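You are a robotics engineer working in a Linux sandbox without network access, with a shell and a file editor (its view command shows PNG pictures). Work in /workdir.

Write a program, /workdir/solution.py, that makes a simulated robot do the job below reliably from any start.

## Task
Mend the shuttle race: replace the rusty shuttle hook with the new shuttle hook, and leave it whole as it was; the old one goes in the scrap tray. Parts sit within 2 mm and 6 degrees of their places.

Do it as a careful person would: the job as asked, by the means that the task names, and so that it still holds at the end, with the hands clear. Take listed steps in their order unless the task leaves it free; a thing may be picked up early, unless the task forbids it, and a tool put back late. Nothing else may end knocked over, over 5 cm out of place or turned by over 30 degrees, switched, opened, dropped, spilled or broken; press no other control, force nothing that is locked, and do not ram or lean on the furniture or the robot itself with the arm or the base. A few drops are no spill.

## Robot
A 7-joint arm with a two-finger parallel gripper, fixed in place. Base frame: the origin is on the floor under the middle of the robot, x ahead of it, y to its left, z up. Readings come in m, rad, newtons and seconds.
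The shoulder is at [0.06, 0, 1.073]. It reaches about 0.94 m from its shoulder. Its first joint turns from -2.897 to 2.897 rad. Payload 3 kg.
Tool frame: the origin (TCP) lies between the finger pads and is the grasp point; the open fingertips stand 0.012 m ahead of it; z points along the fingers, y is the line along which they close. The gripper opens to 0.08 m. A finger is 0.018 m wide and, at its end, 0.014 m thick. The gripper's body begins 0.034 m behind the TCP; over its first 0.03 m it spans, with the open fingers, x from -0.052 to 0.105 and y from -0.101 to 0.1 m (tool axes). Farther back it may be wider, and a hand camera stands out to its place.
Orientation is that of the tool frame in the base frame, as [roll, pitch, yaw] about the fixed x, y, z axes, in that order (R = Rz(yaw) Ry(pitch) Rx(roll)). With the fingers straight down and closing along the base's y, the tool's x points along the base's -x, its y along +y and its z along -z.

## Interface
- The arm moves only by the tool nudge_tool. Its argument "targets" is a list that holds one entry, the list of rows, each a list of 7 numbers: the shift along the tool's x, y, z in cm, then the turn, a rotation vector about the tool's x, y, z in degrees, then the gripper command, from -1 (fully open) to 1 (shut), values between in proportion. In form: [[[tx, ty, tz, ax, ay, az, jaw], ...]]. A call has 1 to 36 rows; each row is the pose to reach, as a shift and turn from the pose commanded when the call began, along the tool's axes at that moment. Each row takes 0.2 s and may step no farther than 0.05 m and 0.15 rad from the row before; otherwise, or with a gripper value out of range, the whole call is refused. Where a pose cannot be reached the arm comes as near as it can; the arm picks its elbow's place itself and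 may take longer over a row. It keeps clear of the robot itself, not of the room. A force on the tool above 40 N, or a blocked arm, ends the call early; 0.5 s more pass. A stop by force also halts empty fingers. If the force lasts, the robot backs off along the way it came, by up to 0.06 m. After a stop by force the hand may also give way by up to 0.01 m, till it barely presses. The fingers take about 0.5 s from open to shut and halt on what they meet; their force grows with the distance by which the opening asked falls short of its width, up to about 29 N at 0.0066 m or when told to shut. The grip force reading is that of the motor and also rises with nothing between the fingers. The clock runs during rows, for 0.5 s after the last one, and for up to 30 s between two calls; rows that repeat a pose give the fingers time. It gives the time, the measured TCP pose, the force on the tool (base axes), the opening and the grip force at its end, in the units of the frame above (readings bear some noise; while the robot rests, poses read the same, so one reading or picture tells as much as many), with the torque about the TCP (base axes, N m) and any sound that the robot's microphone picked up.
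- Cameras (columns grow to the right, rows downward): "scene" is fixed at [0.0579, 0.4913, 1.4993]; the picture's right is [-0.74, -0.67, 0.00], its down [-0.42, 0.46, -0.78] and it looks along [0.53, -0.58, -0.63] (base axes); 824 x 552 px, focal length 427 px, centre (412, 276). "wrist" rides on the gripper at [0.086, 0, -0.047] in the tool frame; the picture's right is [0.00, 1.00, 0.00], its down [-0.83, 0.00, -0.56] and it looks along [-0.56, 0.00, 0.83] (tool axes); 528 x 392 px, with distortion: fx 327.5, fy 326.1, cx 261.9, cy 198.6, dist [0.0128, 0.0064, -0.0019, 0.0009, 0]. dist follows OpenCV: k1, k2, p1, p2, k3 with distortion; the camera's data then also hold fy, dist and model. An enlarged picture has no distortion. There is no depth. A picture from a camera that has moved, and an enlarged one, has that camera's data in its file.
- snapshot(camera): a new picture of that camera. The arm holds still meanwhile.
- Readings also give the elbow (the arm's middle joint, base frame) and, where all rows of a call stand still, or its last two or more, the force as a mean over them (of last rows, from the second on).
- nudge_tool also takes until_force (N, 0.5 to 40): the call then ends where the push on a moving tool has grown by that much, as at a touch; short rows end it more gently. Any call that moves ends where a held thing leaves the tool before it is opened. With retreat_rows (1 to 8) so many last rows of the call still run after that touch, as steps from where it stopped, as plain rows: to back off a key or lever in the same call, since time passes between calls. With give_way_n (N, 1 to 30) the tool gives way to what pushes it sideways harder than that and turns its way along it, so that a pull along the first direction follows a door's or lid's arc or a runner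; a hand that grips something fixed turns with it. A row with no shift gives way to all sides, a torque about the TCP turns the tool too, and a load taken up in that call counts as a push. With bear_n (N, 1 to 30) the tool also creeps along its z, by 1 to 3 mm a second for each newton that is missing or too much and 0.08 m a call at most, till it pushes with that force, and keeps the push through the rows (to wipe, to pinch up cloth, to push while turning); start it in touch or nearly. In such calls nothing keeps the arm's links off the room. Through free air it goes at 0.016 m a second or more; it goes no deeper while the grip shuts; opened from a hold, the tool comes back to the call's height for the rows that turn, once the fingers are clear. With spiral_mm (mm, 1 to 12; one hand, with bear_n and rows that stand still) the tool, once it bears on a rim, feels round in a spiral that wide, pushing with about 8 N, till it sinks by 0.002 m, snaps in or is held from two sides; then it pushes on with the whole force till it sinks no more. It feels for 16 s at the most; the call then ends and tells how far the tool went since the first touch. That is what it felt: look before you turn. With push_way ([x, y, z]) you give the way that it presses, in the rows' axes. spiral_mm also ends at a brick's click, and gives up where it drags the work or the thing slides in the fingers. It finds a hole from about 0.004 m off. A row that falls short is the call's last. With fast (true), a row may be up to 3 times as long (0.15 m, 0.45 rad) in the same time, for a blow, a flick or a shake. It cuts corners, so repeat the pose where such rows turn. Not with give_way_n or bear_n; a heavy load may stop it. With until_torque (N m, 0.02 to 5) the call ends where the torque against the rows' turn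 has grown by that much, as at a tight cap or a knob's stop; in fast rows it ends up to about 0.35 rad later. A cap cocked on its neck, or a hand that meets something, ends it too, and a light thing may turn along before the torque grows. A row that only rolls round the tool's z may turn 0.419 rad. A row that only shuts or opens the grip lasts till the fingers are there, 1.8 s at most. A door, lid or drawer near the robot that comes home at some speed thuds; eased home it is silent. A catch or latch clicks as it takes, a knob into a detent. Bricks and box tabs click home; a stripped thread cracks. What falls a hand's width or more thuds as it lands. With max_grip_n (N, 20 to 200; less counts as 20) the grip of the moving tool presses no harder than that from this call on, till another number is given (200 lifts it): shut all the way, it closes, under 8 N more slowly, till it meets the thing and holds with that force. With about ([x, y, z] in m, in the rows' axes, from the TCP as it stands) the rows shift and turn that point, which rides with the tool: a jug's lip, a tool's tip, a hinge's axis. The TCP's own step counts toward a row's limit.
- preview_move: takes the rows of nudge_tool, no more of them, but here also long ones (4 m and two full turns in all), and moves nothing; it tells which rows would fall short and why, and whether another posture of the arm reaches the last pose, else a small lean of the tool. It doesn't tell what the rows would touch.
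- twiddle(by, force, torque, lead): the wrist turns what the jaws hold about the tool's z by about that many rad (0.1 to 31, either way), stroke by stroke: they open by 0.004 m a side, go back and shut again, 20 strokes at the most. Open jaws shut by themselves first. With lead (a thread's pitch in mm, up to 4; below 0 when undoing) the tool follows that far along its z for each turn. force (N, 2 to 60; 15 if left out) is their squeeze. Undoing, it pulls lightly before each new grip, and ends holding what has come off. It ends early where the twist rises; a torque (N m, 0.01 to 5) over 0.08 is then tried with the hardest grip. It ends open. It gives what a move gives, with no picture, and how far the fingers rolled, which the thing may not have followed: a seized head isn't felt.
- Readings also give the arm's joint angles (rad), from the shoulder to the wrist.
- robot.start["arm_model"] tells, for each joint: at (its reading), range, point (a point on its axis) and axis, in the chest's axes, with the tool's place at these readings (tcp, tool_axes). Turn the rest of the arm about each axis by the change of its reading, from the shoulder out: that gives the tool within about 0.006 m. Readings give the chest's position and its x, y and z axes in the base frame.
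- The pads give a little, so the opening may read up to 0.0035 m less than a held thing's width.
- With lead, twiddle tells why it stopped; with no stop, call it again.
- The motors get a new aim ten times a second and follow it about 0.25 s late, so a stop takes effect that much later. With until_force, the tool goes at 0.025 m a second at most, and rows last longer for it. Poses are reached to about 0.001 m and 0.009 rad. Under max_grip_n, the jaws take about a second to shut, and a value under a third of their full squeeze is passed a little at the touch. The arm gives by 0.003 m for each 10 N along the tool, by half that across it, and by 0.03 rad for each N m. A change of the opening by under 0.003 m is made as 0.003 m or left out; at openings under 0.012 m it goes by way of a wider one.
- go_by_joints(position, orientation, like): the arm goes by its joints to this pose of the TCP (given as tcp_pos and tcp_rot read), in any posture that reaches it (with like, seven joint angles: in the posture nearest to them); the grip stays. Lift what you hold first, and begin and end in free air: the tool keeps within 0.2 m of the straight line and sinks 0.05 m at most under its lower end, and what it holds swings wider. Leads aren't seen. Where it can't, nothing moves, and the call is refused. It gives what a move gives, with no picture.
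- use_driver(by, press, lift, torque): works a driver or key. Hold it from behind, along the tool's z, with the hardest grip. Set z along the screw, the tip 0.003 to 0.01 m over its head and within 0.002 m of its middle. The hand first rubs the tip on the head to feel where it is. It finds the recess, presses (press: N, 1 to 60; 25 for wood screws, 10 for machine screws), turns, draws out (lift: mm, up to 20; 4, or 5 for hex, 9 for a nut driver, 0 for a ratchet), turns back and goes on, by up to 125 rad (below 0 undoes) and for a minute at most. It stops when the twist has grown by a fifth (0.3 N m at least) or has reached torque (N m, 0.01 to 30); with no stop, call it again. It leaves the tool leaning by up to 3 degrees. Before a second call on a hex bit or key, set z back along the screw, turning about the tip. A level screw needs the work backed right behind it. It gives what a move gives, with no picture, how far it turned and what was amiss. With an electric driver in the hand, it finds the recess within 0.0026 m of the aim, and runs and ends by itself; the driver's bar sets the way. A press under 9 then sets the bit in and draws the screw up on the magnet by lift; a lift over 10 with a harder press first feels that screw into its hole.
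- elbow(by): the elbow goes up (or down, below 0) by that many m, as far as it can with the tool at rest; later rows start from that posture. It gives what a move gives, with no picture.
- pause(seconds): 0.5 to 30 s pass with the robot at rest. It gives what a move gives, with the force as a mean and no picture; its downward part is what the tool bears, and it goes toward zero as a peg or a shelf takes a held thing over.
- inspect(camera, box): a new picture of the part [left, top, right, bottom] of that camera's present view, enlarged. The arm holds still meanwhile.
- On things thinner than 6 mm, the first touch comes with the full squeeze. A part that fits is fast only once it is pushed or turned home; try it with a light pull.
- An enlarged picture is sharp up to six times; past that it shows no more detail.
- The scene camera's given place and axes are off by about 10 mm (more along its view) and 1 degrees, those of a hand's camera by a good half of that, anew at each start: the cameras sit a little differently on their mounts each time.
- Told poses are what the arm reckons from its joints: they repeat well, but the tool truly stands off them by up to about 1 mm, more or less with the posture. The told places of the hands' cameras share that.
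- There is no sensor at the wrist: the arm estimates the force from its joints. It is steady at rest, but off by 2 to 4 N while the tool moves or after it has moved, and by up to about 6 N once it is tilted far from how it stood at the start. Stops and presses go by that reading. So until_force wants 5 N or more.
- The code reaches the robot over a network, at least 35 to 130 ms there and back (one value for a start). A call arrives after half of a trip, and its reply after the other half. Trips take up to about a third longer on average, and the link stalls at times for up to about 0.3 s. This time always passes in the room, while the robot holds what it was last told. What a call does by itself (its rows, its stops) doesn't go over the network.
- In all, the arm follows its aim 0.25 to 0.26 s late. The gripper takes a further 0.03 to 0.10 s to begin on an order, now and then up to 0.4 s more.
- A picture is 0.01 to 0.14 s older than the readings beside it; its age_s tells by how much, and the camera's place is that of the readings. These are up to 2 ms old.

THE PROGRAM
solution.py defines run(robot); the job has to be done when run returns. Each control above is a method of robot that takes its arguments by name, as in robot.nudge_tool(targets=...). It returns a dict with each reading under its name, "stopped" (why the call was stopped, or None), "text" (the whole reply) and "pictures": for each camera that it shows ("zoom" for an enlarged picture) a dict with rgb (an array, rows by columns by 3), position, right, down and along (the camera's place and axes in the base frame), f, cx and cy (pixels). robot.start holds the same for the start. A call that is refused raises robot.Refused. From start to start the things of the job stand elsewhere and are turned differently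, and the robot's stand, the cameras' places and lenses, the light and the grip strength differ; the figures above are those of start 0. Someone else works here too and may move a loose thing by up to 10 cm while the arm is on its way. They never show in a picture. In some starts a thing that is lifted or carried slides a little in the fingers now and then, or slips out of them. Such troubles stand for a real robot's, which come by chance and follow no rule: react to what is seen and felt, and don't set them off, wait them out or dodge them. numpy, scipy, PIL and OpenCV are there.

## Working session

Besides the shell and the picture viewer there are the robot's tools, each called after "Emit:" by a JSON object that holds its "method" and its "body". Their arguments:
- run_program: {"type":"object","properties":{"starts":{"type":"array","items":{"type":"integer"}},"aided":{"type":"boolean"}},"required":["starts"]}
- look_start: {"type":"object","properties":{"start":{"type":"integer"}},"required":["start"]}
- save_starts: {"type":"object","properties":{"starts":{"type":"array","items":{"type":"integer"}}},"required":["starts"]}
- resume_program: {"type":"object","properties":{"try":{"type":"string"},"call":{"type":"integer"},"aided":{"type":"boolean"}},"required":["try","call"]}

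Start 0 reads:
time: 0.0
tcp_pos: [0.3861, 0.1399, 1.1088]
tcp_rot: [3.141, 0.002, -3.138]
force: [0.0, 0.0, 0.0]
ft_torque: [0.0, 0.0, 0.0]
gripper_width: 0.0799
grip_force: 0.1
joint angles: [0.384, -0.637, 0.019, 2.574, 0.012, 1.203, 0.391]
elbow: [-0.053, -0.0441, 1.3762]
chest position: [0.0, -0.0001, 1.0731]
chest axes: [[1.0, 0.0, 0.0], [0.0, 1.0, 0.0], [0.0, 0.0, 1.0]]
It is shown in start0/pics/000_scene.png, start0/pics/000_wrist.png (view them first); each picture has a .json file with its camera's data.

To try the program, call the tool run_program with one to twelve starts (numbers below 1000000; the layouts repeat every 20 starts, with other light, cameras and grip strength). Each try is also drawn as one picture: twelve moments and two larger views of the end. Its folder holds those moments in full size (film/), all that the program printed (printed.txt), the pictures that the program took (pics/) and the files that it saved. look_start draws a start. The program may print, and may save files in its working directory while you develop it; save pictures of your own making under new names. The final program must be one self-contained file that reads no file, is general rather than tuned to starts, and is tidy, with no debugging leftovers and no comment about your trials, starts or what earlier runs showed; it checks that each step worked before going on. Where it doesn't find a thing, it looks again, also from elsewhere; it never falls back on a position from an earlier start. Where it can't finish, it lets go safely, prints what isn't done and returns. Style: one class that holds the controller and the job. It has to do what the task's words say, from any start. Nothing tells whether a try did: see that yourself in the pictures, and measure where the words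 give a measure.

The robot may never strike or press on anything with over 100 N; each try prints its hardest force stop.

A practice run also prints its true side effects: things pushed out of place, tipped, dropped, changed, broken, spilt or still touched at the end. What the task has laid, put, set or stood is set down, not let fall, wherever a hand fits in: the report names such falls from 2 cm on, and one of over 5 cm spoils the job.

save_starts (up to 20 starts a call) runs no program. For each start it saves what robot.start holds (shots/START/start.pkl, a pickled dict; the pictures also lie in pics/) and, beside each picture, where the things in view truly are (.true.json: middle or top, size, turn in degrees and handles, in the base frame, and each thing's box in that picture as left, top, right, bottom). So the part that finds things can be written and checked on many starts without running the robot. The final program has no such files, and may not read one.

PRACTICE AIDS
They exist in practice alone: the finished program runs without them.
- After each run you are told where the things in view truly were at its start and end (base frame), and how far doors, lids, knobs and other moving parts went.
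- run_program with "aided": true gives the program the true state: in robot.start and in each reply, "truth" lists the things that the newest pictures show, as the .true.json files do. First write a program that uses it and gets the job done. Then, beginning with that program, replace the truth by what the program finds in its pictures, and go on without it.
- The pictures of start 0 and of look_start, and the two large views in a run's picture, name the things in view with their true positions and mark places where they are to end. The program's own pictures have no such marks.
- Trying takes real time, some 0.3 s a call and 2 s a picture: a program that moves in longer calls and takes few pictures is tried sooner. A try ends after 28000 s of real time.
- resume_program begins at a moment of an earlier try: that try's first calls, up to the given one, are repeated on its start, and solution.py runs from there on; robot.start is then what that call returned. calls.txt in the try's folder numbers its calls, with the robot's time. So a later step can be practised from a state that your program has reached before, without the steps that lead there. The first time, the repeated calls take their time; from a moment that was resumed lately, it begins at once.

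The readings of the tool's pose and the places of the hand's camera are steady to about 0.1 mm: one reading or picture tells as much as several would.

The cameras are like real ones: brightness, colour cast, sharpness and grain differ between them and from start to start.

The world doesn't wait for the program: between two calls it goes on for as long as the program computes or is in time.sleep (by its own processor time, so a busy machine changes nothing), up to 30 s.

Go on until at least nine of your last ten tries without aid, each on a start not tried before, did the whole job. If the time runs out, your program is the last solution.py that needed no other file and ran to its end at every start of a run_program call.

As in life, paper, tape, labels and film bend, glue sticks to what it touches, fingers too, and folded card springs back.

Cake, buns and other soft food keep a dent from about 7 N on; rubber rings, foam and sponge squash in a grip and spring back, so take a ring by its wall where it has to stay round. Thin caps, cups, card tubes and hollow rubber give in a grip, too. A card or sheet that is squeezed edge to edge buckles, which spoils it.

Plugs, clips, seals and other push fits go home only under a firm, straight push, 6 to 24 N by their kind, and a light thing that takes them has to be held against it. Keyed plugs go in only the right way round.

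```bash
cd /workdir; ls -laR . | head -50; cat start0/pics/*.json
```

```text
.:
total 16
drwxr-xr-x  4 agent agent 4096 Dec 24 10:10 .
drwxr-xr-x 22 root  root  4096 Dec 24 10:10 ..
drwxr-xr-x  2 agent agent 4096 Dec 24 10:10 pics
drwxr-xr-x  3 agent agent 4096 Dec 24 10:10 start0

./pics:
total 8
drwxr-xr-x 2 agent agent 4096 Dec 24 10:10 .
drwxr-xr-x 4 agent agent 4096 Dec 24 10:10 ..

./start0:
total 12
drwxr-xr-x 3 agent agent 4096 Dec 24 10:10 .
drwxr-xr-x 4 agent agent 4096 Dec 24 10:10 ..
drwxr-xr-x 2 agent agent 4096 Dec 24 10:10 pics

./start0/pics:
total 860
drwxr-xr-x 2 agent agent   4096 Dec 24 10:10 .
drwxr-xr-x 3 agent agent   4096 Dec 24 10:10 ..
-rw-r--r-- 1 agent agent    199 Jan  1  1970 000_scene.json
-rw-r--r-- 1 agent agent 551545 Jan  1  1970 000_scene.png
-rw-r--r-- 1 agent agent    273 Jan  1  1970 000_wrist.json
-rw-r--r-- 1 agent agent 310449 Jan  1  1970 000_wrist.png
{"position": [0.0579, 0.4913, 1.4993], "right": [-0.7385, -0.6742, 0.0], "down": [-0.4221, 0.4624, -0.7798], "along": [0.5257, -0.5759, -0.6261], "f": 427.3, "cx": 412.0, "cy": 276.0, "age_s": 0.087}{"position": [0.2999, 0.1393, 1.1558], "right": [-0.0042, 1.0, 0.0004], "down": [0.8259, 0.0033, 0.5638], "along": [0.5638, 0.0027, -0.8259], "f": 327.5, "cx": 261.9, "cy": 198.6, "fy": 326.1, "dist": [0.0128, 0.0064, -0.0019, 0.0009, 0], "model": "radial", "age_s": 0.086}
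```

View /workdir/start0/pics/000_scene.png

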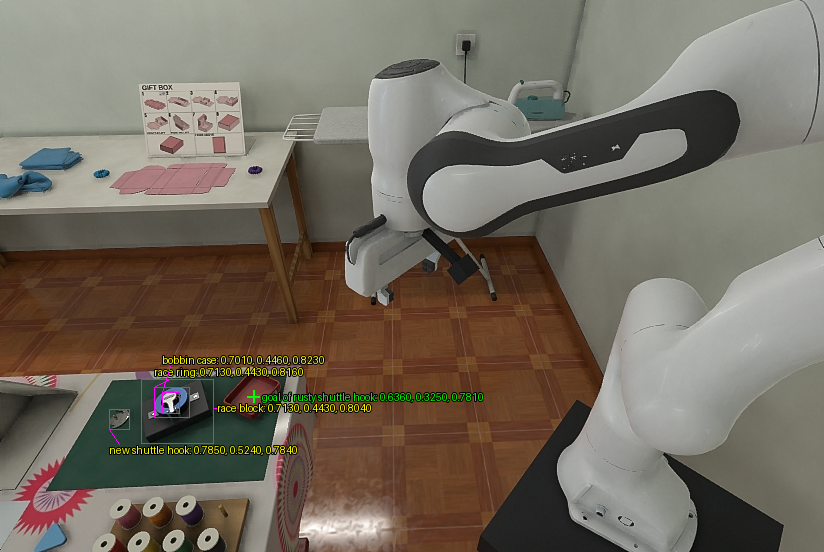

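View /workdir/start0/pics/000_wrist.png

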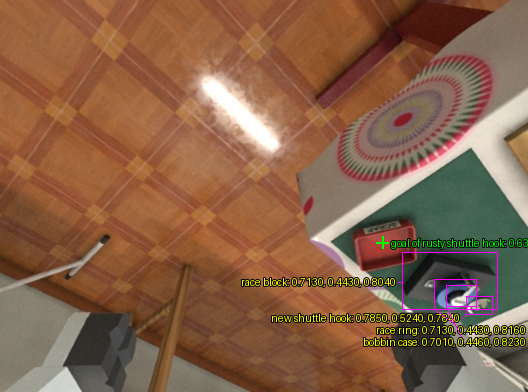

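Emit:
{"method": "save_starts", "body": {"starts": [0,1,2,3,4,5,6,7,8,9,10,11,12,13,14,15,16,17,18,19]}}

```text
shots/0: start.pkl, pics/000_scene.true.json, pics/000_wrist.true.json
shots/1: start.pkl, pics/000_scene.true.json, pics/000_wrist.true.json
shots/2: start.pkl, pics/000_scene.true.json, pics/000_wrist.true.json
shots/3: start.pkl, pics/000_scene.true.json, pics/000_wrist.true.json
shots/4: start.pkl, pics/000_scene.true.json, pics/000_wrist.true.json
shots/5: start.pkl, pics/000_scene.true.json, pics/000_wrist.true.json
shots/6: start.pkl, pics/000_scene.true.json, pics/000_wrist.true.json
shots/7: start.pkl, pics/000_scene.true.json, pics/000_wrist.true.json
shots/8: start.pkl, pics/000_scene.true.json, pics/000_wrist.true.json
shots/9: start.pkl, pics/000_scene.true.json, pics/000_wrist.true.json
shots/10: start.pkl, pics/000_scene.true.json, pics/000_wrist.true.json
shots/11: start.pkl, pics/000_scene.true.json, pics/000_wrist.true.json
shots/12: start.pkl, pics/000_scene.true.json, pics/000_wrist.true.json
shots/13: start.pkl, pics/000_scene.true.json, pics/000_wrist.true.json
shots/14: start.pkl, pics/000_scene.true.json, pics/000_wrist.true.json
shots/15: start.pkl, pics/000_scene.true.json, pics/000_wrist.true.json
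shots/16: start.pkl, pics/000_scene.true.json, pics/000_wrist.true.json
shots/17: start.pkl, pics/000_scene.true.json, pics/000_wrist.true.json
shots/18: start.pkl, pics/000_scene.true.json, pics/000_wrist.true.json
shots/19: start.pkl, pics/000_scene.true.json, pics/000_wrist.true.json
```

Emit:
{"method": "look_start", "body": {"start": 1}}

```text
time: 0.0
tcp_pos: [0.2394, 0.4605, 1.0951]
tcp_rot: [-3.142, 0.0, -3.141]
force: [0.0, 0.0, 0.0]
ft_torque: [0.0, 0.0, 0.0]
gripper_width: 0.0801
grip_force: 0.1
joint angles: [1.197, -0.178, 0.002, 2.208, 0.0, 1.11, 1.199]
elbow: [0.0692, 0.024, 1.3989]
chest position: [0.0, 0.0002, 1.073]
chest axes: [[1.0, -0.0002, 0.0], [0.0002, 1.0, 0.0], [0.0, 0.0, 1.0]]
pictures: runs/002_start1/pics/000_scene.png, runs/002_start1/pics/000_wrist.png
```

```bash
cd /workdir; cat shots/0/pics/000_scene.true.json; echo; cat shots/0/pics/000_wrist.true.json; echo; python3 -c "
import pickle
d=pickle.load(open('shots/0/start.pkl','rb'))
for k,v in d.items():
    if k=='pictures':
        for c,p in v.items(): print(c,{a:(b if a!='rgb' else b.shape) for a,b in p.items()})
    else: print(k,v)
"; nproc; free -g; python3 -V; pip list 2>/dev/null
```

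```text
{"time_s": 0.0, "things": [{"name": "race block", "centre": [0.713, 0.443, 0.804], "size": [0.11, 0.085, 0.055], "yaw": 73.0, "tilt": 0, "foot_top_z": [0.777, 0.832], "box": [141, 379, 213, 443]}, {"name": "new shuttle hook", "centre": [0.785, 0.524, 0.784], "size": [0.042, 0.033, 0.014], "yaw": 152.0, "tilt": 0, "foot_top_z": [0.777, 0.792], "box": [109, 409, 129, 429]}, {"name": "race ring", "centre": [0.713, 0.443, 0.816], "size": [0.058, 0.058, 0.01], "yaw": 73.0, "tilt": 0, "foot_top_z": [0.811, 0.821], "box": [154, 387, 189, 417]}, {"name": "bobbin case", "centre": [0.701, 0.446, 0.823], "size": [0.025, 0.049, 0.015], "yaw": 73.0, "tilt": 0, "foot_top_z": [0.815, 0.831], "box": [162, 392, 179, 413]}, {"name": "race scrap", "top": [0.636, 0.325, 0.781], "size": [0.079, 0.069], "yaw": -72.0}]}
{"time_s": 0.0, "things": [{"name": "race block", "centre": [0.713, 0.443, 0.804], "size": [0.11, 0.085, 0.055], "yaw": 73.0, "tilt": 0, "foot_top_z": [0.777, 0.832], "box": [402, 252, 497, 309]}, {"name": "new shuttle hook", "centre": [0.785, 0.524, 0.784], "size": [0.042, 0.033, 0.014], "yaw": 152.0, "tilt": 0, "foot_top_z": [0.777, 0.792], "box": [466, 296, 492, 314]}, {"name": "race ring", "centre": [0.713, 0.443, 0.816], "size": [0.058, 0.058, 0.01], "yaw": 73.0, "tilt": 0, "foot_top_z": [0.811, 0.821], "box": [434, 279, 476, 309]}, {"name": "bobbin case", "centre": [0.701, 0.446, 0.823], "size": [0.025, 0.049, 0.015], "yaw": 73.0, "tilt": 0, "foot_top_z": [0.815, 0.831], "box": [446, 285, 476, 306]}, {"name": "race scrap", "top": [0.636, 0.325, 0.781], "size": [0.079, 0.069], "yaw": -72.0}]}
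stopped None
text time: 0.0
tcp_pos: [0.3861, 0.1399, 1.1088]
tcp_rot: [3.141, 0.002, -3.138]
force: [0.0, 0.0, 0.0]
ft_torque: [0.0, 0.0, 0.0]
gripper_width: 0.0799
grip_force: 0.1
joint angles: [0.384, -0.637, 0.019, 2.574, 0.012, 1.203, 0.391]
elbow: [-0.053, -0.0441, 1.3762]
chest position: [0.0, -0.0001, 1.0731]
chest axes: [[1.0, 0.0, 0.0], [0.0, 1.0, 0.0], [0.0, 0.0, 1.0]]
time 0.0
tcp_pos [0.3861, 0.1399, 1.1088]
tcp_rot [3.141, 0.002, -3.138]
force [0.0, 0.0, 0.0]
ft_torque [0.0, 0.0, 0.0]
gripper_width 0.0799
grip_force 0.1
joint angles [0.384, -0.637, 0.019, 2.574, 0.012, 1.203, 0.391]
elbow [-0.053, -0.0441, 1.3762]
chest position [0.0, -0.0001, 1.0731]
chest axes [[1.0, 0.0, 0.0], [0.0, 1.0, 0.0], [0.0, 0.0, 1.0]]
scene {'position': array([0.0579, 0.4913, 1.4993]), 'right': array([-0.7385, -0.6742,  0.    ]), 'down': array([-0.4221,  0.4624, -0.7798]), 'along': array([ 0.5257, -0.5759, -0.6261]), 'f': 427.3, 'cx': 412.0, 'cy': 276.0, 'age_s': 0.087, 'rgb': (552, 824, 3)}
wrist {'position': array([0.2999, 0.1393, 1.1558]), 'right': array([-4.2e-03,  1.0e+00,  4.0e-04]), 'down': array([0.8259, 0.0033, 0.5638]), 'along': array([ 0.5638,  0.0027, -0.8259]), 'f': 327.5, 'cx': 261.9, 'cy': 198.6, 'fy': 326.1, 'dist': array([ 0.0128,  0.0064, -0.0019,  0.0009,  0.    ]), 'model': 'radial', 'age_s': 0.086, 'rgb': (392, 528, 3)}
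arm_model {'at': [0.38362, -0.63635, 0.0192, 2.57366, 0.01222, 1.20288, 0.39113], 'range': [[-2.86234, 2.86234], [-1.72788, 1.72788], [-2.86234, 2.86234], [0.10472, 3.03687], [-2.86234, 2.86234], [-0.57596, 3.12414], [-3.64774, 2.07694]], 'point': [[0.06, 0.0, 0.0], [0.06, 0.0, 0.0], [-0.1141, -0.0703, 0.2542], [-0.0532, -0.044, 0.3032], [0.3046, 0.1062, 0.2425], [0.3046, 0.1062, 0.2425], [0.386, 0.14, 0.1357]], 'axis': [[0.0, 0.0, 1.0], [-0.3742, 0.9273, 0.0], [-0.5511, -0.2224, 0.8043], [-0.3885, 0.9214, -0.0114], [0.8618, 0.3589, -0.3585], [-0.3845, 0.9231, 0.0], [0.0013, 0.0005, -1.0]], 'slides': [False, False, False, False, False, False, False], 'tcp': [0.3861, 0.1401, 0.0357], 'tool_axes': [[-1.0, -0.0036, -0.0013], [-0.0036, 1.0, 0.0005], [0.0013, 0.0005, -1.0]]}
2
               total        used        free      shared  buff/cache   available
Mem:               3           0           3           0           0           3
Swap:              0           0           0
Python 3.13.15
```

View /workdir/runs/002_start1/pics/000_scene.png

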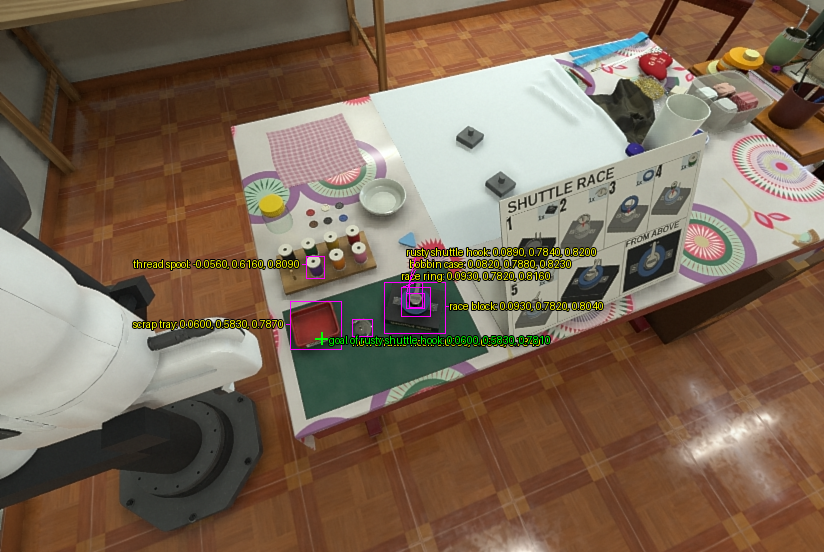

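```bash
cd /workdir; mkdir -p dev; cat > dev/ov.py <<'E'
import pickle, json, numpy as np, cv2
from PIL import Image
ims=[];ws=[]
for s in range(20):
    d=pickle.load(open(f'shots/{s}/start.pkl','rb'))
    print(s,'tcp',d['tcp_pos'],d['tcp_rot'],'cam',d['pictures']['scene']['position'],d['pictures']['scene']['f'],'chest',d['chest position'], d['pictures']['wrist']['f'],d['pictures']['wrist']['rgb'].shape,d['pictures']['scene']['rgb'].shape)
    T={}
    for c in ['scene','wrist']:
        for t in json.load(open(f'shots/{s}/pics/000_{c}.true.json'))['things']:
            T.setdefault(t['name'],t)
    for n,t in T.items():
        print('    ',n,t.get('centre',t.get('top')),t['size'],t['yaw'],t.get('foot_top_z'), {k:v for k,v in t.items() if k not in('name','centre','top','size','yaw','foot_top_z','box','tilt')})
    a=d['pictures']['scene']['rgb'].copy(); cv2.putText(a,str(s),(10,40),0,1.3,(255,255,0),3)
    ims.append(cv2.resize(a,(824,552)))
for k in range(5):
    g=np.vstack([np.hstack(ims[4*k+2*r:4*k+2*r+2]) for r in range(2)])
    Image.fromarray(g).save(f'dev/ov{k}.jpg',quality=92)
E
python3 dev/ov.py
```

```text
0 tcp [0.3861, 0.1399, 1.1088] [3.141, 0.002, -3.138] cam [0.0579 0.4913 1.4993] 427.3 chest [0.0, -0.0001, 1.0731] 327.5 (392, 528, 3) (552, 824, 3)
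     race block [0.713, 0.443, 0.804] [0.11, 0.085, 0.055] 73.0 [0.777, 0.832] {}
     new shuttle hook [0.785, 0.524, 0.784] [0.042, 0.033, 0.014] 152.0 [0.777, 0.792] {}
     race ring [0.713, 0.443, 0.816] [0.058, 0.058, 0.01] 73.0 [0.811, 0.821] {}
     bobbin case [0.701, 0.446, 0.823] [0.025, 0.049, 0.015] 73.0 [0.815, 0.831] {}
     race scrap [0.636, 0.325, 0.781] [0.079, 0.069] -72.0 None {}
1 tcp [0.2394, 0.4605, 1.0951] [-3.142, 0.0, -3.141] cam [0.3926 0.6526 1.4932] 386.4 chest [0.0, 0.0002, 1.073] 327.5 (392, 528, 3) (552, 824, 3)
     race block [0.093, 0.782, 0.804] [0.11, 0.085, 0.055] 59.0 [0.777, 0.832] {}
     new shuttle hook [0.093, 0.669, 0.784] [0.042, 0.033, 0.014] 36.0 [0.777, 0.792] {}
     race ring [0.093, 0.782, 0.816] [0.058, 0.058, 0.01] 59.0 [0.811, 0.821] {}
     bobbin case [0.082, 0.788, 0.823] [0.025, 0.049, 0.015] 59.0 [0.815, 0.831] {}
     rusty shuttle hook [0.089, 0.784, 0.82] [0.042, 0.033, 0.014] 59.0 [0.813, 0.828] {}
     race scrap [0.06, 0.583, 0.781] [0.079, 0.069] 90.0 None {}
     scrap tray [0.06, 0.583, 0.787] [0.085, 0.075, 0.02] 90.0 [0.777, 0.797] {}
     thread spool [-0.056, 0.616, 0.809] [0.028, 0.028, 0.045] -88.0 [0.787, 0.832] {}
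2 tcp [0.3789, 0.3566, 1.128] [-3.14, 0.002, 3.14] cam [0.0545 0.6461 1.4949] 320.9 chest [0.0, -0.0001, 1.073] 327.5 (392, 528, 3) (552, 824, 3)
     race block [0.023, 0.701, 0.804] [0.11, 0.085, 0.055] 99.0 [0.777, 0.832] {}
     new shuttle hook [0.018, 0.822, 0.784] [0.042, 0.033, 0.014] -125.0 [0.777, 0.792] {}
     race ring [0.023, 0.701, 0.816] [0.058, 0.058, 0.01] 99.0 [0.811, 0.821] {}
     bobbin case [0.011, 0.699, 0.823] [0.025, 0.049, 0.015] 99.0 [0.815, 0.831] {}
     rusty shuttle hook [0.019, 0.7, 0.82] [0.042, 0.033, 0.014] 99.0 [0.813, 0.828] {}
     race scrap [0.069, 0.567, 0.781] [0.079, 0.069] 148.0 None {}
3 tcp [-0.0265, 0.4677, 1.0695] [3.138, -0.004, 3.138] cam [0.2135 0.6483 1.3352] 335.0 chest [0.0001, -0.0001, 1.0728] 327.5 (392, 528, 3) (552, 824, 3)
     race block [0.186, 0.732, 0.804] [0.11, 0.085, 0.055] 56.0 [0.777, 0.832] {}
     new shuttle hook [0.233, 0.495, 0.784] [0.042, 0.033, 0.014] -91.0 [0.777, 0.792] {}
     race ring [0.186, 0.732, 0.816] [0.058, 0.058, 0.01] 56.0 [0.811, 0.821] {}
     bobbin case [0.175, 0.739, 0.823] [0.025, 0.049, 0.015] 56.0 [0.815, 0.831] {}
     rusty shuttle hook [0.182, 0.734, 0.82] [0.042, 0.033, 0.014] 56.0 [0.813, 0.828] {}
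     race scrap [0.177, 0.569, 0.781] [0.079, 0.069] 0.0 None {}
     thread spool [-0.054, 0.518, 0.809] [0.028, 0.028, 0.045] -9.0 [0.787, 0.832] {}
     lid [-0.17, 0.515, 0.844] [0.051, 0.051, 0.015] -90.0 [0.836, 0.851] {}
     small jar [-0.17, 0.515, 0.811] [0.06, 0.06, 0.073] -90.0 [0.775, 0.848] {}
     spool rack [-0.03, 0.59, 0.798] [0.2, 0.1, 0.047] -90.0 [0.775, 0.822] {}
4 tcp [0.2514, 0.4811, 1.0889] [-3.142, 0.0, 3.141] cam [0.3919 0.6458 1.3339] 396.5 chest [0.0001, 0.0001, 1.0733] 327.5 (392, 528, 3) (552, 824, 3)
     race block [0.165, 0.789, 0.804] [0.11, 0.085, 0.055] 111.0 [0.777, 0.832] {}
     new shuttle hook [0.219, 0.667, 0.784] [0.042, 0.033, 0.014] -26.0 [0.777, 0.792] {}
     race ring [0.165, 0.789, 0.816] [0.058, 0.058, 0.01] 111.0 [0.811, 0.821] {}
     bobbin case [0.153, 0.785, 0.823] [0.025, 0.049, 0.015] 111.0 [0.815, 0.831] {}
     rusty shuttle hook [0.161, 0.787, 0.82] [0.042, 0.033, 0.014] 111.0 [0.813, 0.828] {}
     race scrap [0.11, 0.633, 0.781] [0.079, 0.069] 90.0 None {}
     scrap tray [0.11, 0.633, 0.787] [0.085, 0.075, 0.02] 90.0 [0.777, 0.797] {}
     thread spool [-0.006, 0.666, 0.809] [0.028, 0.028, 0.045] -88.0 [0.787, 0.832] {}
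5 tcp [0.3702, 0.3137, 1.0325] [3.141, 0.0, -3.142] cam [0.0574 0.497  1.3359] 276.1 chest [-0.0001, 0.0, 1.073] 327.5 (392, 528, 3) (552, 824, 3)
     race block [0.105, 0.801, 0.804] [0.11, 0.085, 0.055] 96.0 [0.777, 0.832] {}
     new shuttle hook [0.064, 0.67, 0.784] [0.042, 0.033, 0.014] 61.0 [0.777, 0.792] {}
     race ring [0.105, 0.801, 0.816] [0.058, 0.058, 0.01] 96.0 [0.811, 0.821] {}
     bobbin case [0.092, 0.8, 0.823] [0.025, 0.049, 0.015] 96.0 [0.815, 0.831] {}
     rusty shuttle hook [0.1, 0.801, 0.82] [0.042, 0.033, 0.014] 96.0 [0.813, 0.828] {}
     race scrap [0.101, 0.567, 0.781] [0.079, 0.069] -170.0 None {}
     scrap tray [0.101, 0.567, 0.787] [0.085, 0.075, 0.02] -170.0 [0.777, 0.797] {}
6 tcp [0.0473, 0.3974, 1.0252] [3.141, 0.0, 3.142] cam [0.3975 0.6429 1.4957] 327.9 chest [-0.0001, -0.0001, 1.073] 327.5 (392, 528, 3) (552, 824, 3)
     race block [0.006, 0.767, 0.804] [0.11, 0.085, 0.055] 100.0 [0.777, 0.832] {}
     new shuttle hook [0.09, 0.544, 0.784] [0.042, 0.033, 0.014] 151.0 [0.777, 0.792] {}
     race ring [0.006, 0.767, 0.816] [0.058, 0.058, 0.01] 100.0 [0.811, 0.821] {}
     bobbin case [-0.006, 0.765, 0.823] [0.025, 0.049, 0.015] 100.0 [0.815, 0.831] {}
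     rusty shuttle hook [0.002, 0.766, 0.82] [0.042, 0.033, 0.014] 100.0 [0.813, 0.828] {}
     race scrap [-0.006, 0.612, 0.781] [0.079, 0.069] 123.0 None {}
     scrap tray [-0.006, 0.612, 0.787] [0.085, 0.075, 0.02] 123.0 [0.777, 0.797] {}
     thread spool [-0.156, 0.616, 0.809] [0.028, 0.028, 0.045] -88.0 [0.787, 0.832] {}
     spool rack [-0.18, 0.64, 0.798] [0.2, 0.1, 0.047] -90.0 [0.775, 0.822] {}
     lid [-0.32, 0.565, 0.844] [0.051, 0.051, 0.015] -90.0 [0.836, 0.851] {}
7 tcp [-0.1002, 0.4284, 1.0317] [-3.142, -0.003, 3.138] cam [0.3923 0.5089 1.4993] 314.3 chest [-0.0001, 0.0001, 1.0729] 327.5 (392, 528, 3) (552, 824, 3)
     race block [0.192, 0.776, 0.804] [0.11, 0.085, 0.055] 86.0 [0.777, 0.832] {}
     new shuttle hook [0.281, 0.677, 0.784] [0.042, 0.033, 0.014] -54.0 [0.777, 0.792] {}
     race ring [0.192, 0.776, 0.816] [0.058, 0.058, 0.01] 86.0 [0.811, 0.821] {}
     bobbin case [0.179, 0.777, 0.823] [0.025, 0.049, 0.015] 86.0 [0.815, 0.831] {}
     race scrap [0.177, 0.651, 0.781] [0.079, 0.069] 158.0 None {}
     lid [-0.12, 0.615, 0.844] [0.051, 0.051, 0.015] -90.0 [0.836, 0.851] {}
     small jar [-0.12, 0.615, 0.811] [0.06, 0.06, 0.073] -90.0 [0.775, 0.848] {}
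     thread spool [-0.004, 0.618, 0.809] [0.028, 0.028, 0.045] -9.0 [0.787, 0.832] {}
     button [-0.094, 0.687, 0.777] [0.022, 0.021, 0.004] -87.0 [0.775, 0.779] {}
     spool rack [0.02, 0.69, 0.798] [0.2, 0.1, 0.047] -90.0 [0.775, 0.822] {}
8 tcp [0.3882, 0.1327, 1.0856] [-3.142, 0.0, -3.14] cam [0.0601 0.6483 1.4977] 354.0 chest [0.0001, 0.0, 1.0731] 327.5 (392, 528, 3) (552, 824, 3)
     race block [0.595, 0.455, 0.804] [0.11, 0.085, 0.055] 41.0 [0.777, 0.832] {}
     new shuttle hook [0.53, 0.348, 0.784] [0.042, 0.033, 0.014] 120.0 [0.777, 0.792] {}
     race ring [0.595, 0.455, 0.816] [0.058, 0.058, 0.01] 41.0 [0.811, 0.821] {}
     bobbin case [0.587, 0.464, 0.823] [0.025, 0.049, 0.015] 41.0 [0.815, 0.831] {}
     rusty shuttle hook [0.592, 0.458, 0.82] [0.042, 0.033, 0.014] 41.0 [0.813, 0.828] {}
     race scrap [0.464, 0.265, 0.781] [0.079, 0.069] 39.0 None {}
     scrap tray [0.464, 0.265, 0.787] [0.085, 0.075, 0.02] 39.0 [0.777, 0.797] {}
     thread spool [0.361, 0.44, 0.809] [0.028, 0.028, 0.045] -133.0 [0.787, 0.832] {}
9 tcp [0.1705, 0.5045, 1.0429] [-3.14, 0.0, 3.14] cam [0.3917 0.6542 1.3341] 341.9 chest [0.0001, 0.0, 1.073] 327.5 (392, 528, 3) (552, 824, 3)
     race block [0.179, 0.781, 0.804] [0.11, 0.085, 0.055] 111.0 [0.777, 0.832] {}
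     new shuttle hook [0.213, 0.649, 0.784] [0.042, 0.033, 0.014] 177.0 [0.777, 0.792] {}
     race ring [0.179, 0.781, 0.816] [0.058, 0.058, 0.01] 111.0 [0.811, 0.821] {}
     bobbin case [0.168, 0.776, 0.823] [0.025, 0.049, 0.015] 111.0 [0.815, 0.831] {}
     rusty shuttle hook [0.176, 0.779, 0.82] [0.042, 0.033, 0.014] 111.0 [0.813, 0.828] {}
     race scrap [0.11, 0.583, 0.781] [0.079, 0.069] 90.0 None {}
     scrap tray [0.11, 0.583, 0.787] [0.085, 0.075, 0.02] 90.0 [0.777, 0.797] {}
     thread spool [-0.006, 0.616, 0.809] [0.028, 0.028, 0.045] -88.0 [0.787, 0.832] {}
     spool rack [-0.03, 0.64, 0.798] [0.2, 0.1, 0.047] -90.0 [0.775, 0.822] {}
     lid [-0.17, 0.565, 0.844] [0.051, 0.051, 0.015] -90.0 [0.836, 0.851] {}
10 tcp [0.1667, 0.5112, 1.0292] [-3.14, 0.0, 3.141] cam [0.0519 0.653  1.3313] 309.7 chest [-0.0002, -0.0001, 1.073] 327.5 (392, 528, 3) (552, 824, 3)
     race block [0.118, 0.777, 0.804] [0.11, 0.085, 0.055] 128.0 [0.777, 0.832] {}
     new shuttle hook [0.16, 0.593, 0.784] [0.042, 0.033, 0.014] -98.0 [0.777, 0.792] {}
     race ring [0.118, 0.777, 0.816] [0.058, 0.058, 0.01] 128.0 [0.811, 0.821] {}
     bobbin case [0.108, 0.769, 0.823] [0.025, 0.049, 0.015] 128.0 [0.815, 0.831] {}
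     rusty shuttle hook [0.115, 0.774, 0.82] [0.042, 0.033, 0.014] 128.0 [0.813, 0.828] {}
     race scrap [0.06, 0.583, 0.781] [0.079, 0.069] 90.0 None {}
     scrap tray [0.06, 0.583, 0.787] [0.085, 0.075, 0.02] 90.0 [0.777, 0.797] {}
     thread spool [-0.056, 0.616, 0.809] [0.028, 0.028, 0.045] -88.0 [0.787, 0.832] {}
     spool rack [-0.08, 0.64, 0.798] [0.2, 0.1, 0.047] -90.0 [0.775, 0.822] {}
     lid [-0.22, 0.565, 0.844] [0.051, 0.051, 0.015] -90.0 [0.836, 0.851] {}
11 tcp [0.2373, 0.3498, 1.0412] [-3.14, 0.0, -3.14] cam [0.3963 0.4965 1.4945] 355.0 chest [0.0002, 0.0001, 1.0729] 327.5 (392, 528, 3) (552, 824, 3)
     race block [0.118, 0.701, 0.804] [0.11, 0.085, 0.055] 93.0 [0.777, 0.832] {}
     new shuttle hook [0.253, 0.655, 0.784] [0.042, 0.033, 0.014] -87.0 [0.777, 0.792] {}
     race ring [0.118, 0.701, 0.816] [0.058, 0.058, 0.01] 93.0 [0.811, 0.821] {}
     bobbin case [0.106, 0.7, 0.823] [0.025, 0.049, 0.015] 93.0 [0.815, 0.831] {}
     rusty shuttle hook [0.114, 0.7, 0.82] [0.042, 0.033, 0.014] 93.0 [0.813, 0.828] {}
     race scrap [0.151, 0.547, 0.781] [0.079, 0.069] -30.0 None {}
     scrap tray [0.151, 0.547, 0.787] [0.085, 0.075, 0.02] -30.0 [0.777, 0.797] {}
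     thread spool [-0.006, 0.566, 0.809] [0.028, 0.028, 0.045] -88.0 [0.787, 0.832] {}
     spool rack [-0.03, 0.59, 0.798] [0.2, 0.1, 0.047] -90.0 [0.775, 0.822] {}
12 tcp [0.3277, 0.4541, 1.1066] [-3.141, 0.0, 3.141] cam [0.0527 0.496  1.4944] 354.3 chest [0.0001, 0.0001, 1.073] 327.5 (392, 528, 3) (552, 824, 3)
     race block [0.199, 0.78, 0.804] [0.11, 0.085, 0.055] 82.0 [0.777, 0.832] {}
     new shuttle hook [0.212, 0.616, 0.784] [0.042, 0.033, 0.014] 93.0 [0.777, 0.792] {}
     race ring [0.199, 0.78, 0.816] [0.058, 0.058, 0.01] 82.0 [0.811, 0.821] {}
     bobbin case [0.187, 0.782, 0.823] [0.025, 0.049, 0.015] 82.0 [0.815, 0.831] {}
     rusty shuttle hook [0.195, 0.78, 0.82] [0.042, 0.033, 0.014] 82.0 [0.813, 0.828] {}
     race scrap [0.09, 0.653, 0.781] [0.079, 0.069] -80.0 None {}
     scrap tray [0.09, 0.653, 0.787] [0.085, 0.075, 0.02] -80.0 [0.777, 0.797] {}
13 tcp [-0.0593, 0.4698, 1.1084] [-3.14, 0.0, -3.142] cam [0.3906 0.6448 1.3382] 360.2 chest [-0.0, 0.0001, 1.0731] 327.5 (392, 528, 3) (552, 824, 3)
     race block [0.16, 0.791, 0.804] [0.11, 0.085, 0.055] 117.0 [0.777, 0.832] {}
     new shuttle hook [0.214, 0.6, 0.784] [0.042, 0.033, 0.014] 69.0 [0.777, 0.792] {}
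     race ring [0.16, 0.791, 0.816] [0.058, 0.058, 0.01] 117.0 [0.811, 0.821] {}
     bobbin case [0.148, 0.785, 0.823] [0.025, 0.049, 0.015] 117.0 [0.815, 0.831] {}
     rusty shuttle hook [0.156, 0.789, 0.82] [0.042, 0.033, 0.014] 117.0 [0.813, 0.828] {}
     race scrap [0.121, 0.613, 0.781] [0.079, 0.069] 75.0 None {}
     lid [-0.17, 0.565, 0.844] [0.051, 0.051, 0.015] -90.0 [0.836, 0.851] {}
     thread spool [-0.054, 0.568, 0.809] [0.028, 0.028, 0.045] -9.0 [0.787, 0.832] {}
     small jar [-0.17, 0.565, 0.811] [0.06, 0.06, 0.073] -90.0 [0.775, 0.848] {}
     spool rack [-0.03, 0.64, 0.798] [0.2, 0.1, 0.047] -90.0 [0.775, 0.822] {}
     button [-0.144, 0.637, 0.777] [0.022, 0.021, 0.004] -87.0 [0.775, 0.779] {}
14 tcp [0.1989, 0.4632, 1.0283] [3.141, 0.0, 3.14] cam [0.3931 0.6502 1.3354] 421.3 chest [0.0001, 0.0001, 1.0731] 327.5 (392, 528, 3) (552, 824, 3)
     race block [0.132, 0.75, 0.804] [0.11, 0.085, 0.055] 76.0 [0.777, 0.832] {}
     new shuttle hook [0.176, 0.637, 0.784] [0.042, 0.033, 0.014] 123.0 [0.777, 0.792] {}
     race ring [0.132, 0.75, 0.816] [0.058, 0.058, 0.01] 76.0 [0.811, 0.821] {}
     bobbin case [0.12, 0.753, 0.823] [0.025, 0.049, 0.015] 76.0 [0.815, 0.831] {}
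     rusty shuttle hook [0.128, 0.751, 0.82] [0.042, 0.033, 0.014] 76.0 [0.813, 0.828] {}
     race scrap [0.044, 0.604, 0.781] [0.079, 0.069] -4.0 None {}
     scrap tray [0.044, 0.604, 0.787] [0.085, 0.075, 0.02] -4.0 [0.777, 0.797] {}
     thread spool [-0.056, 0.566, 0.809] [0.028, 0.028, 0.045] -88.0 [0.787, 0.832] {}
     spool rack [-0.08, 0.59, 0.798] [0.2, 0.1, 0.047] -90.0 [0.775, 0.822] {}
15 tcp [0.4695, 0.2578, 1.091] [3.142, 0.0, 3.14] cam [ 0.0542 -0.6372  1.4993] 384.5 chest [-0.0001, -0.0001, 1.0728] 327.5 (392, 528, 3) (552, 824, 3)
     race block [0.843, -0.1, 0.804] [0.11, 0.085, 0.055] -2.0 [0.777, 0.832] {}
     new shuttle hook [0.718, -0.108, 0.784] [0.042, 0.033, 0.014] -41.0 [0.777, 0.792] {}
     race ring [0.843, -0.1, 0.816] [0.058, 0.058, 0.01] -2.0 [0.811, 0.821] {}
     bobbin case [0.843, -0.088, 0.823] [0.025, 0.049, 0.015] -2.0 [0.815, 0.831] {}
     race scrap [0.683, -0.01, 0.781] [0.079, 0.069] 0.0 None {}
     lid [0.665, 0.27, 0.844] [0.051, 0.051, 0.015] 180.0 [0.836, 0.851] {}
     small jar [0.665, 0.27, 0.811] [0.06, 0.06, 0.073] 180.0 [0.775, 0.848] {}
     thread spool [0.668, 0.154, 0.809] [0.028, 0.028, 0.045] -99.0 [0.787, 0.832] {}
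     button [0.737, 0.243, 0.777] [0.022, 0.021, 0.004] -177.0 [0.775, 0.779] {}
     spool rack [0.74, 0.13, 0.798] [0.2, 0.1, 0.047] 180.0 [0.775, 0.822] {}
16 tcp [-0.1111, 0.4576, 1.0591] [-3.141, 0.0, -3.141] cam [0.2173 0.6451 1.4948] 313.4 chest [0.0001, 0.0002, 1.073] 327.5 (392, 528, 3) (552, 824, 3)
     race block [0.165, 0.777, 0.804] [0.11, 0.085, 0.055] 83.0 [0.777, 0.832] {}
     new shuttle hook [0.07, 0.716, 0.784] [0.042, 0.033, 0.014] 24.0 [0.777, 0.792] {}
     race ring [0.165, 0.777, 0.816] [0.058, 0.058, 0.01] 83.0 [0.811, 0.821] {}
     bobbin case [0.153, 0.778, 0.823] [0.025, 0.049, 0.015] 83.0 [0.815, 0.831] {}
     rusty shuttle hook [0.161, 0.777, 0.82] [0.042, 0.033, 0.014] 83.0 [0.813, 0.828] {}
     race scrap [0.115, 0.612, 0.781] [0.079, 0.069] -166.0 None {}
     lid [-0.17, 0.615, 0.844] [0.051, 0.051, 0.015] -90.0 [0.836, 0.851] {}
     thread spool [-0.054, 0.618, 0.809] [0.028, 0.028, 0.045] -9.0 [0.787, 0.832] {}
     small jar [-0.17, 0.615, 0.811] [0.06, 0.06, 0.073] -90.0 [0.775, 0.848] {}
     button [-0.144, 0.687, 0.777] [0.022, 0.021, 0.004] -87.0 [0.775, 0.779] {}
     spool rack [-0.03, 0.69, 0.798] [0.2, 0.1, 0.047] -90.0 [0.775, 0.822] {}
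17 tcp [0.2348, 0.3729, 1.069] [-3.14, 0.0, 3.142] cam [0.0569 0.6489 1.4927] 323.5 chest [0.0, 0.0002, 1.073] 327.5 (392, 528, 3) (552, 824, 3)
     race block [0.082, 0.78, 0.804] [0.11, 0.085, 0.055] 43.0 [0.777, 0.832] {}
     new shuttle hook [0.112, 0.657, 0.784] [0.042, 0.033, 0.014] -113.0 [0.777, 0.792] {}
     race ring [0.082, 0.78, 0.816] [0.058, 0.058, 0.01] 43.0 [0.811, 0.821] {}
     bobbin case [0.074, 0.789, 0.823] [0.025, 0.049, 0.015] 43.0 [0.815, 0.831] {}
     rusty shuttle hook [0.079, 0.783, 0.82] [0.042, 0.033, 0.014] 43.0 [0.813, 0.828] {}
     race scrap [0.01, 0.583, 0.781] [0.079, 0.069] 90.0 None {}
     scrap tray [0.01, 0.583, 0.787] [0.085, 0.075, 0.02] 90.0 [0.777, 0.797] {}
18 tcp [-0.1688, 0.3738, 1.1316] [3.141, 0.002, 3.141] cam [0.3898 0.6461 1.3356] 299.2 chest [0.0001, 0.0, 1.0728] 327.5 (392, 528, 3) (552, 824, 3)
     race block [0.216, 0.69, 0.804] [0.11, 0.085, 0.055] 61.0 [0.777, 0.832] {}
     new shuttle hook [0.276, 0.562, 0.784] [0.042, 0.033, 0.014] 93.0 [0.777, 0.792] {}
     race ring [0.216, 0.69, 0.816] [0.058, 0.058, 0.01] 61.0 [0.811, 0.821] {}
     bobbin case [0.205, 0.696, 0.823] [0.025, 0.049, 0.015] 61.0 [0.815, 0.831] {}
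     rusty shuttle hook [0.212, 0.692, 0.82] [0.042, 0.033, 0.014] 61.0 [0.813, 0.828] {}
     race scrap [0.16, 0.533, 0.781] [0.079, 0.069] 90.0 None {}
     lid [-0.12, 0.515, 0.844] [0.051, 0.051, 0.015] -90.0 [0.836, 0.851] {}
     small jar [-0.12, 0.515, 0.811] [0.06, 0.06, 0.073] -90.0 [0.775, 0.848] {}
     thread spool [-0.004, 0.518, 0.809] [0.028, 0.028, 0.045] -9.0 [0.787, 0.832] {}
     button [-0.13, 0.588, 0.777] [0.022, 0.021, 0.004] -40.0 [0.775, 0.779] {}
19 tcp [0.5518, 0.0547, 1.091] [-3.142, 0.002, -3.14] cam [ 0.0531 -0.4903  1.4976] 315.3 chest [-0.0001, 0.0001, 1.073] 327.5 (392, 528, 3) (552, 824, 3)
     race block [0.55, 0.579, 0.804] [0.11, 0.085, 0.055] 40.0 [0.777, 0.832] {}
     new shuttle hook [0.58, 0.423, 0.784] [0.042, 0.033, 0.014] 126.0 [0.777, 0.792] {}
     race ring [0.55, 0.579, 0.816] [0.058, 0.058, 0.01] 40.0 [0.811, 0.821] {}
     bobbin case [0.542, 0.589, 0.823] [0.025, 0.049, 0.015] 40.0 [0.815, 0.831] {}
     race scrap [0.449, 0.484, 0.781] [0.079, 0.069] 112.0 None {}
```

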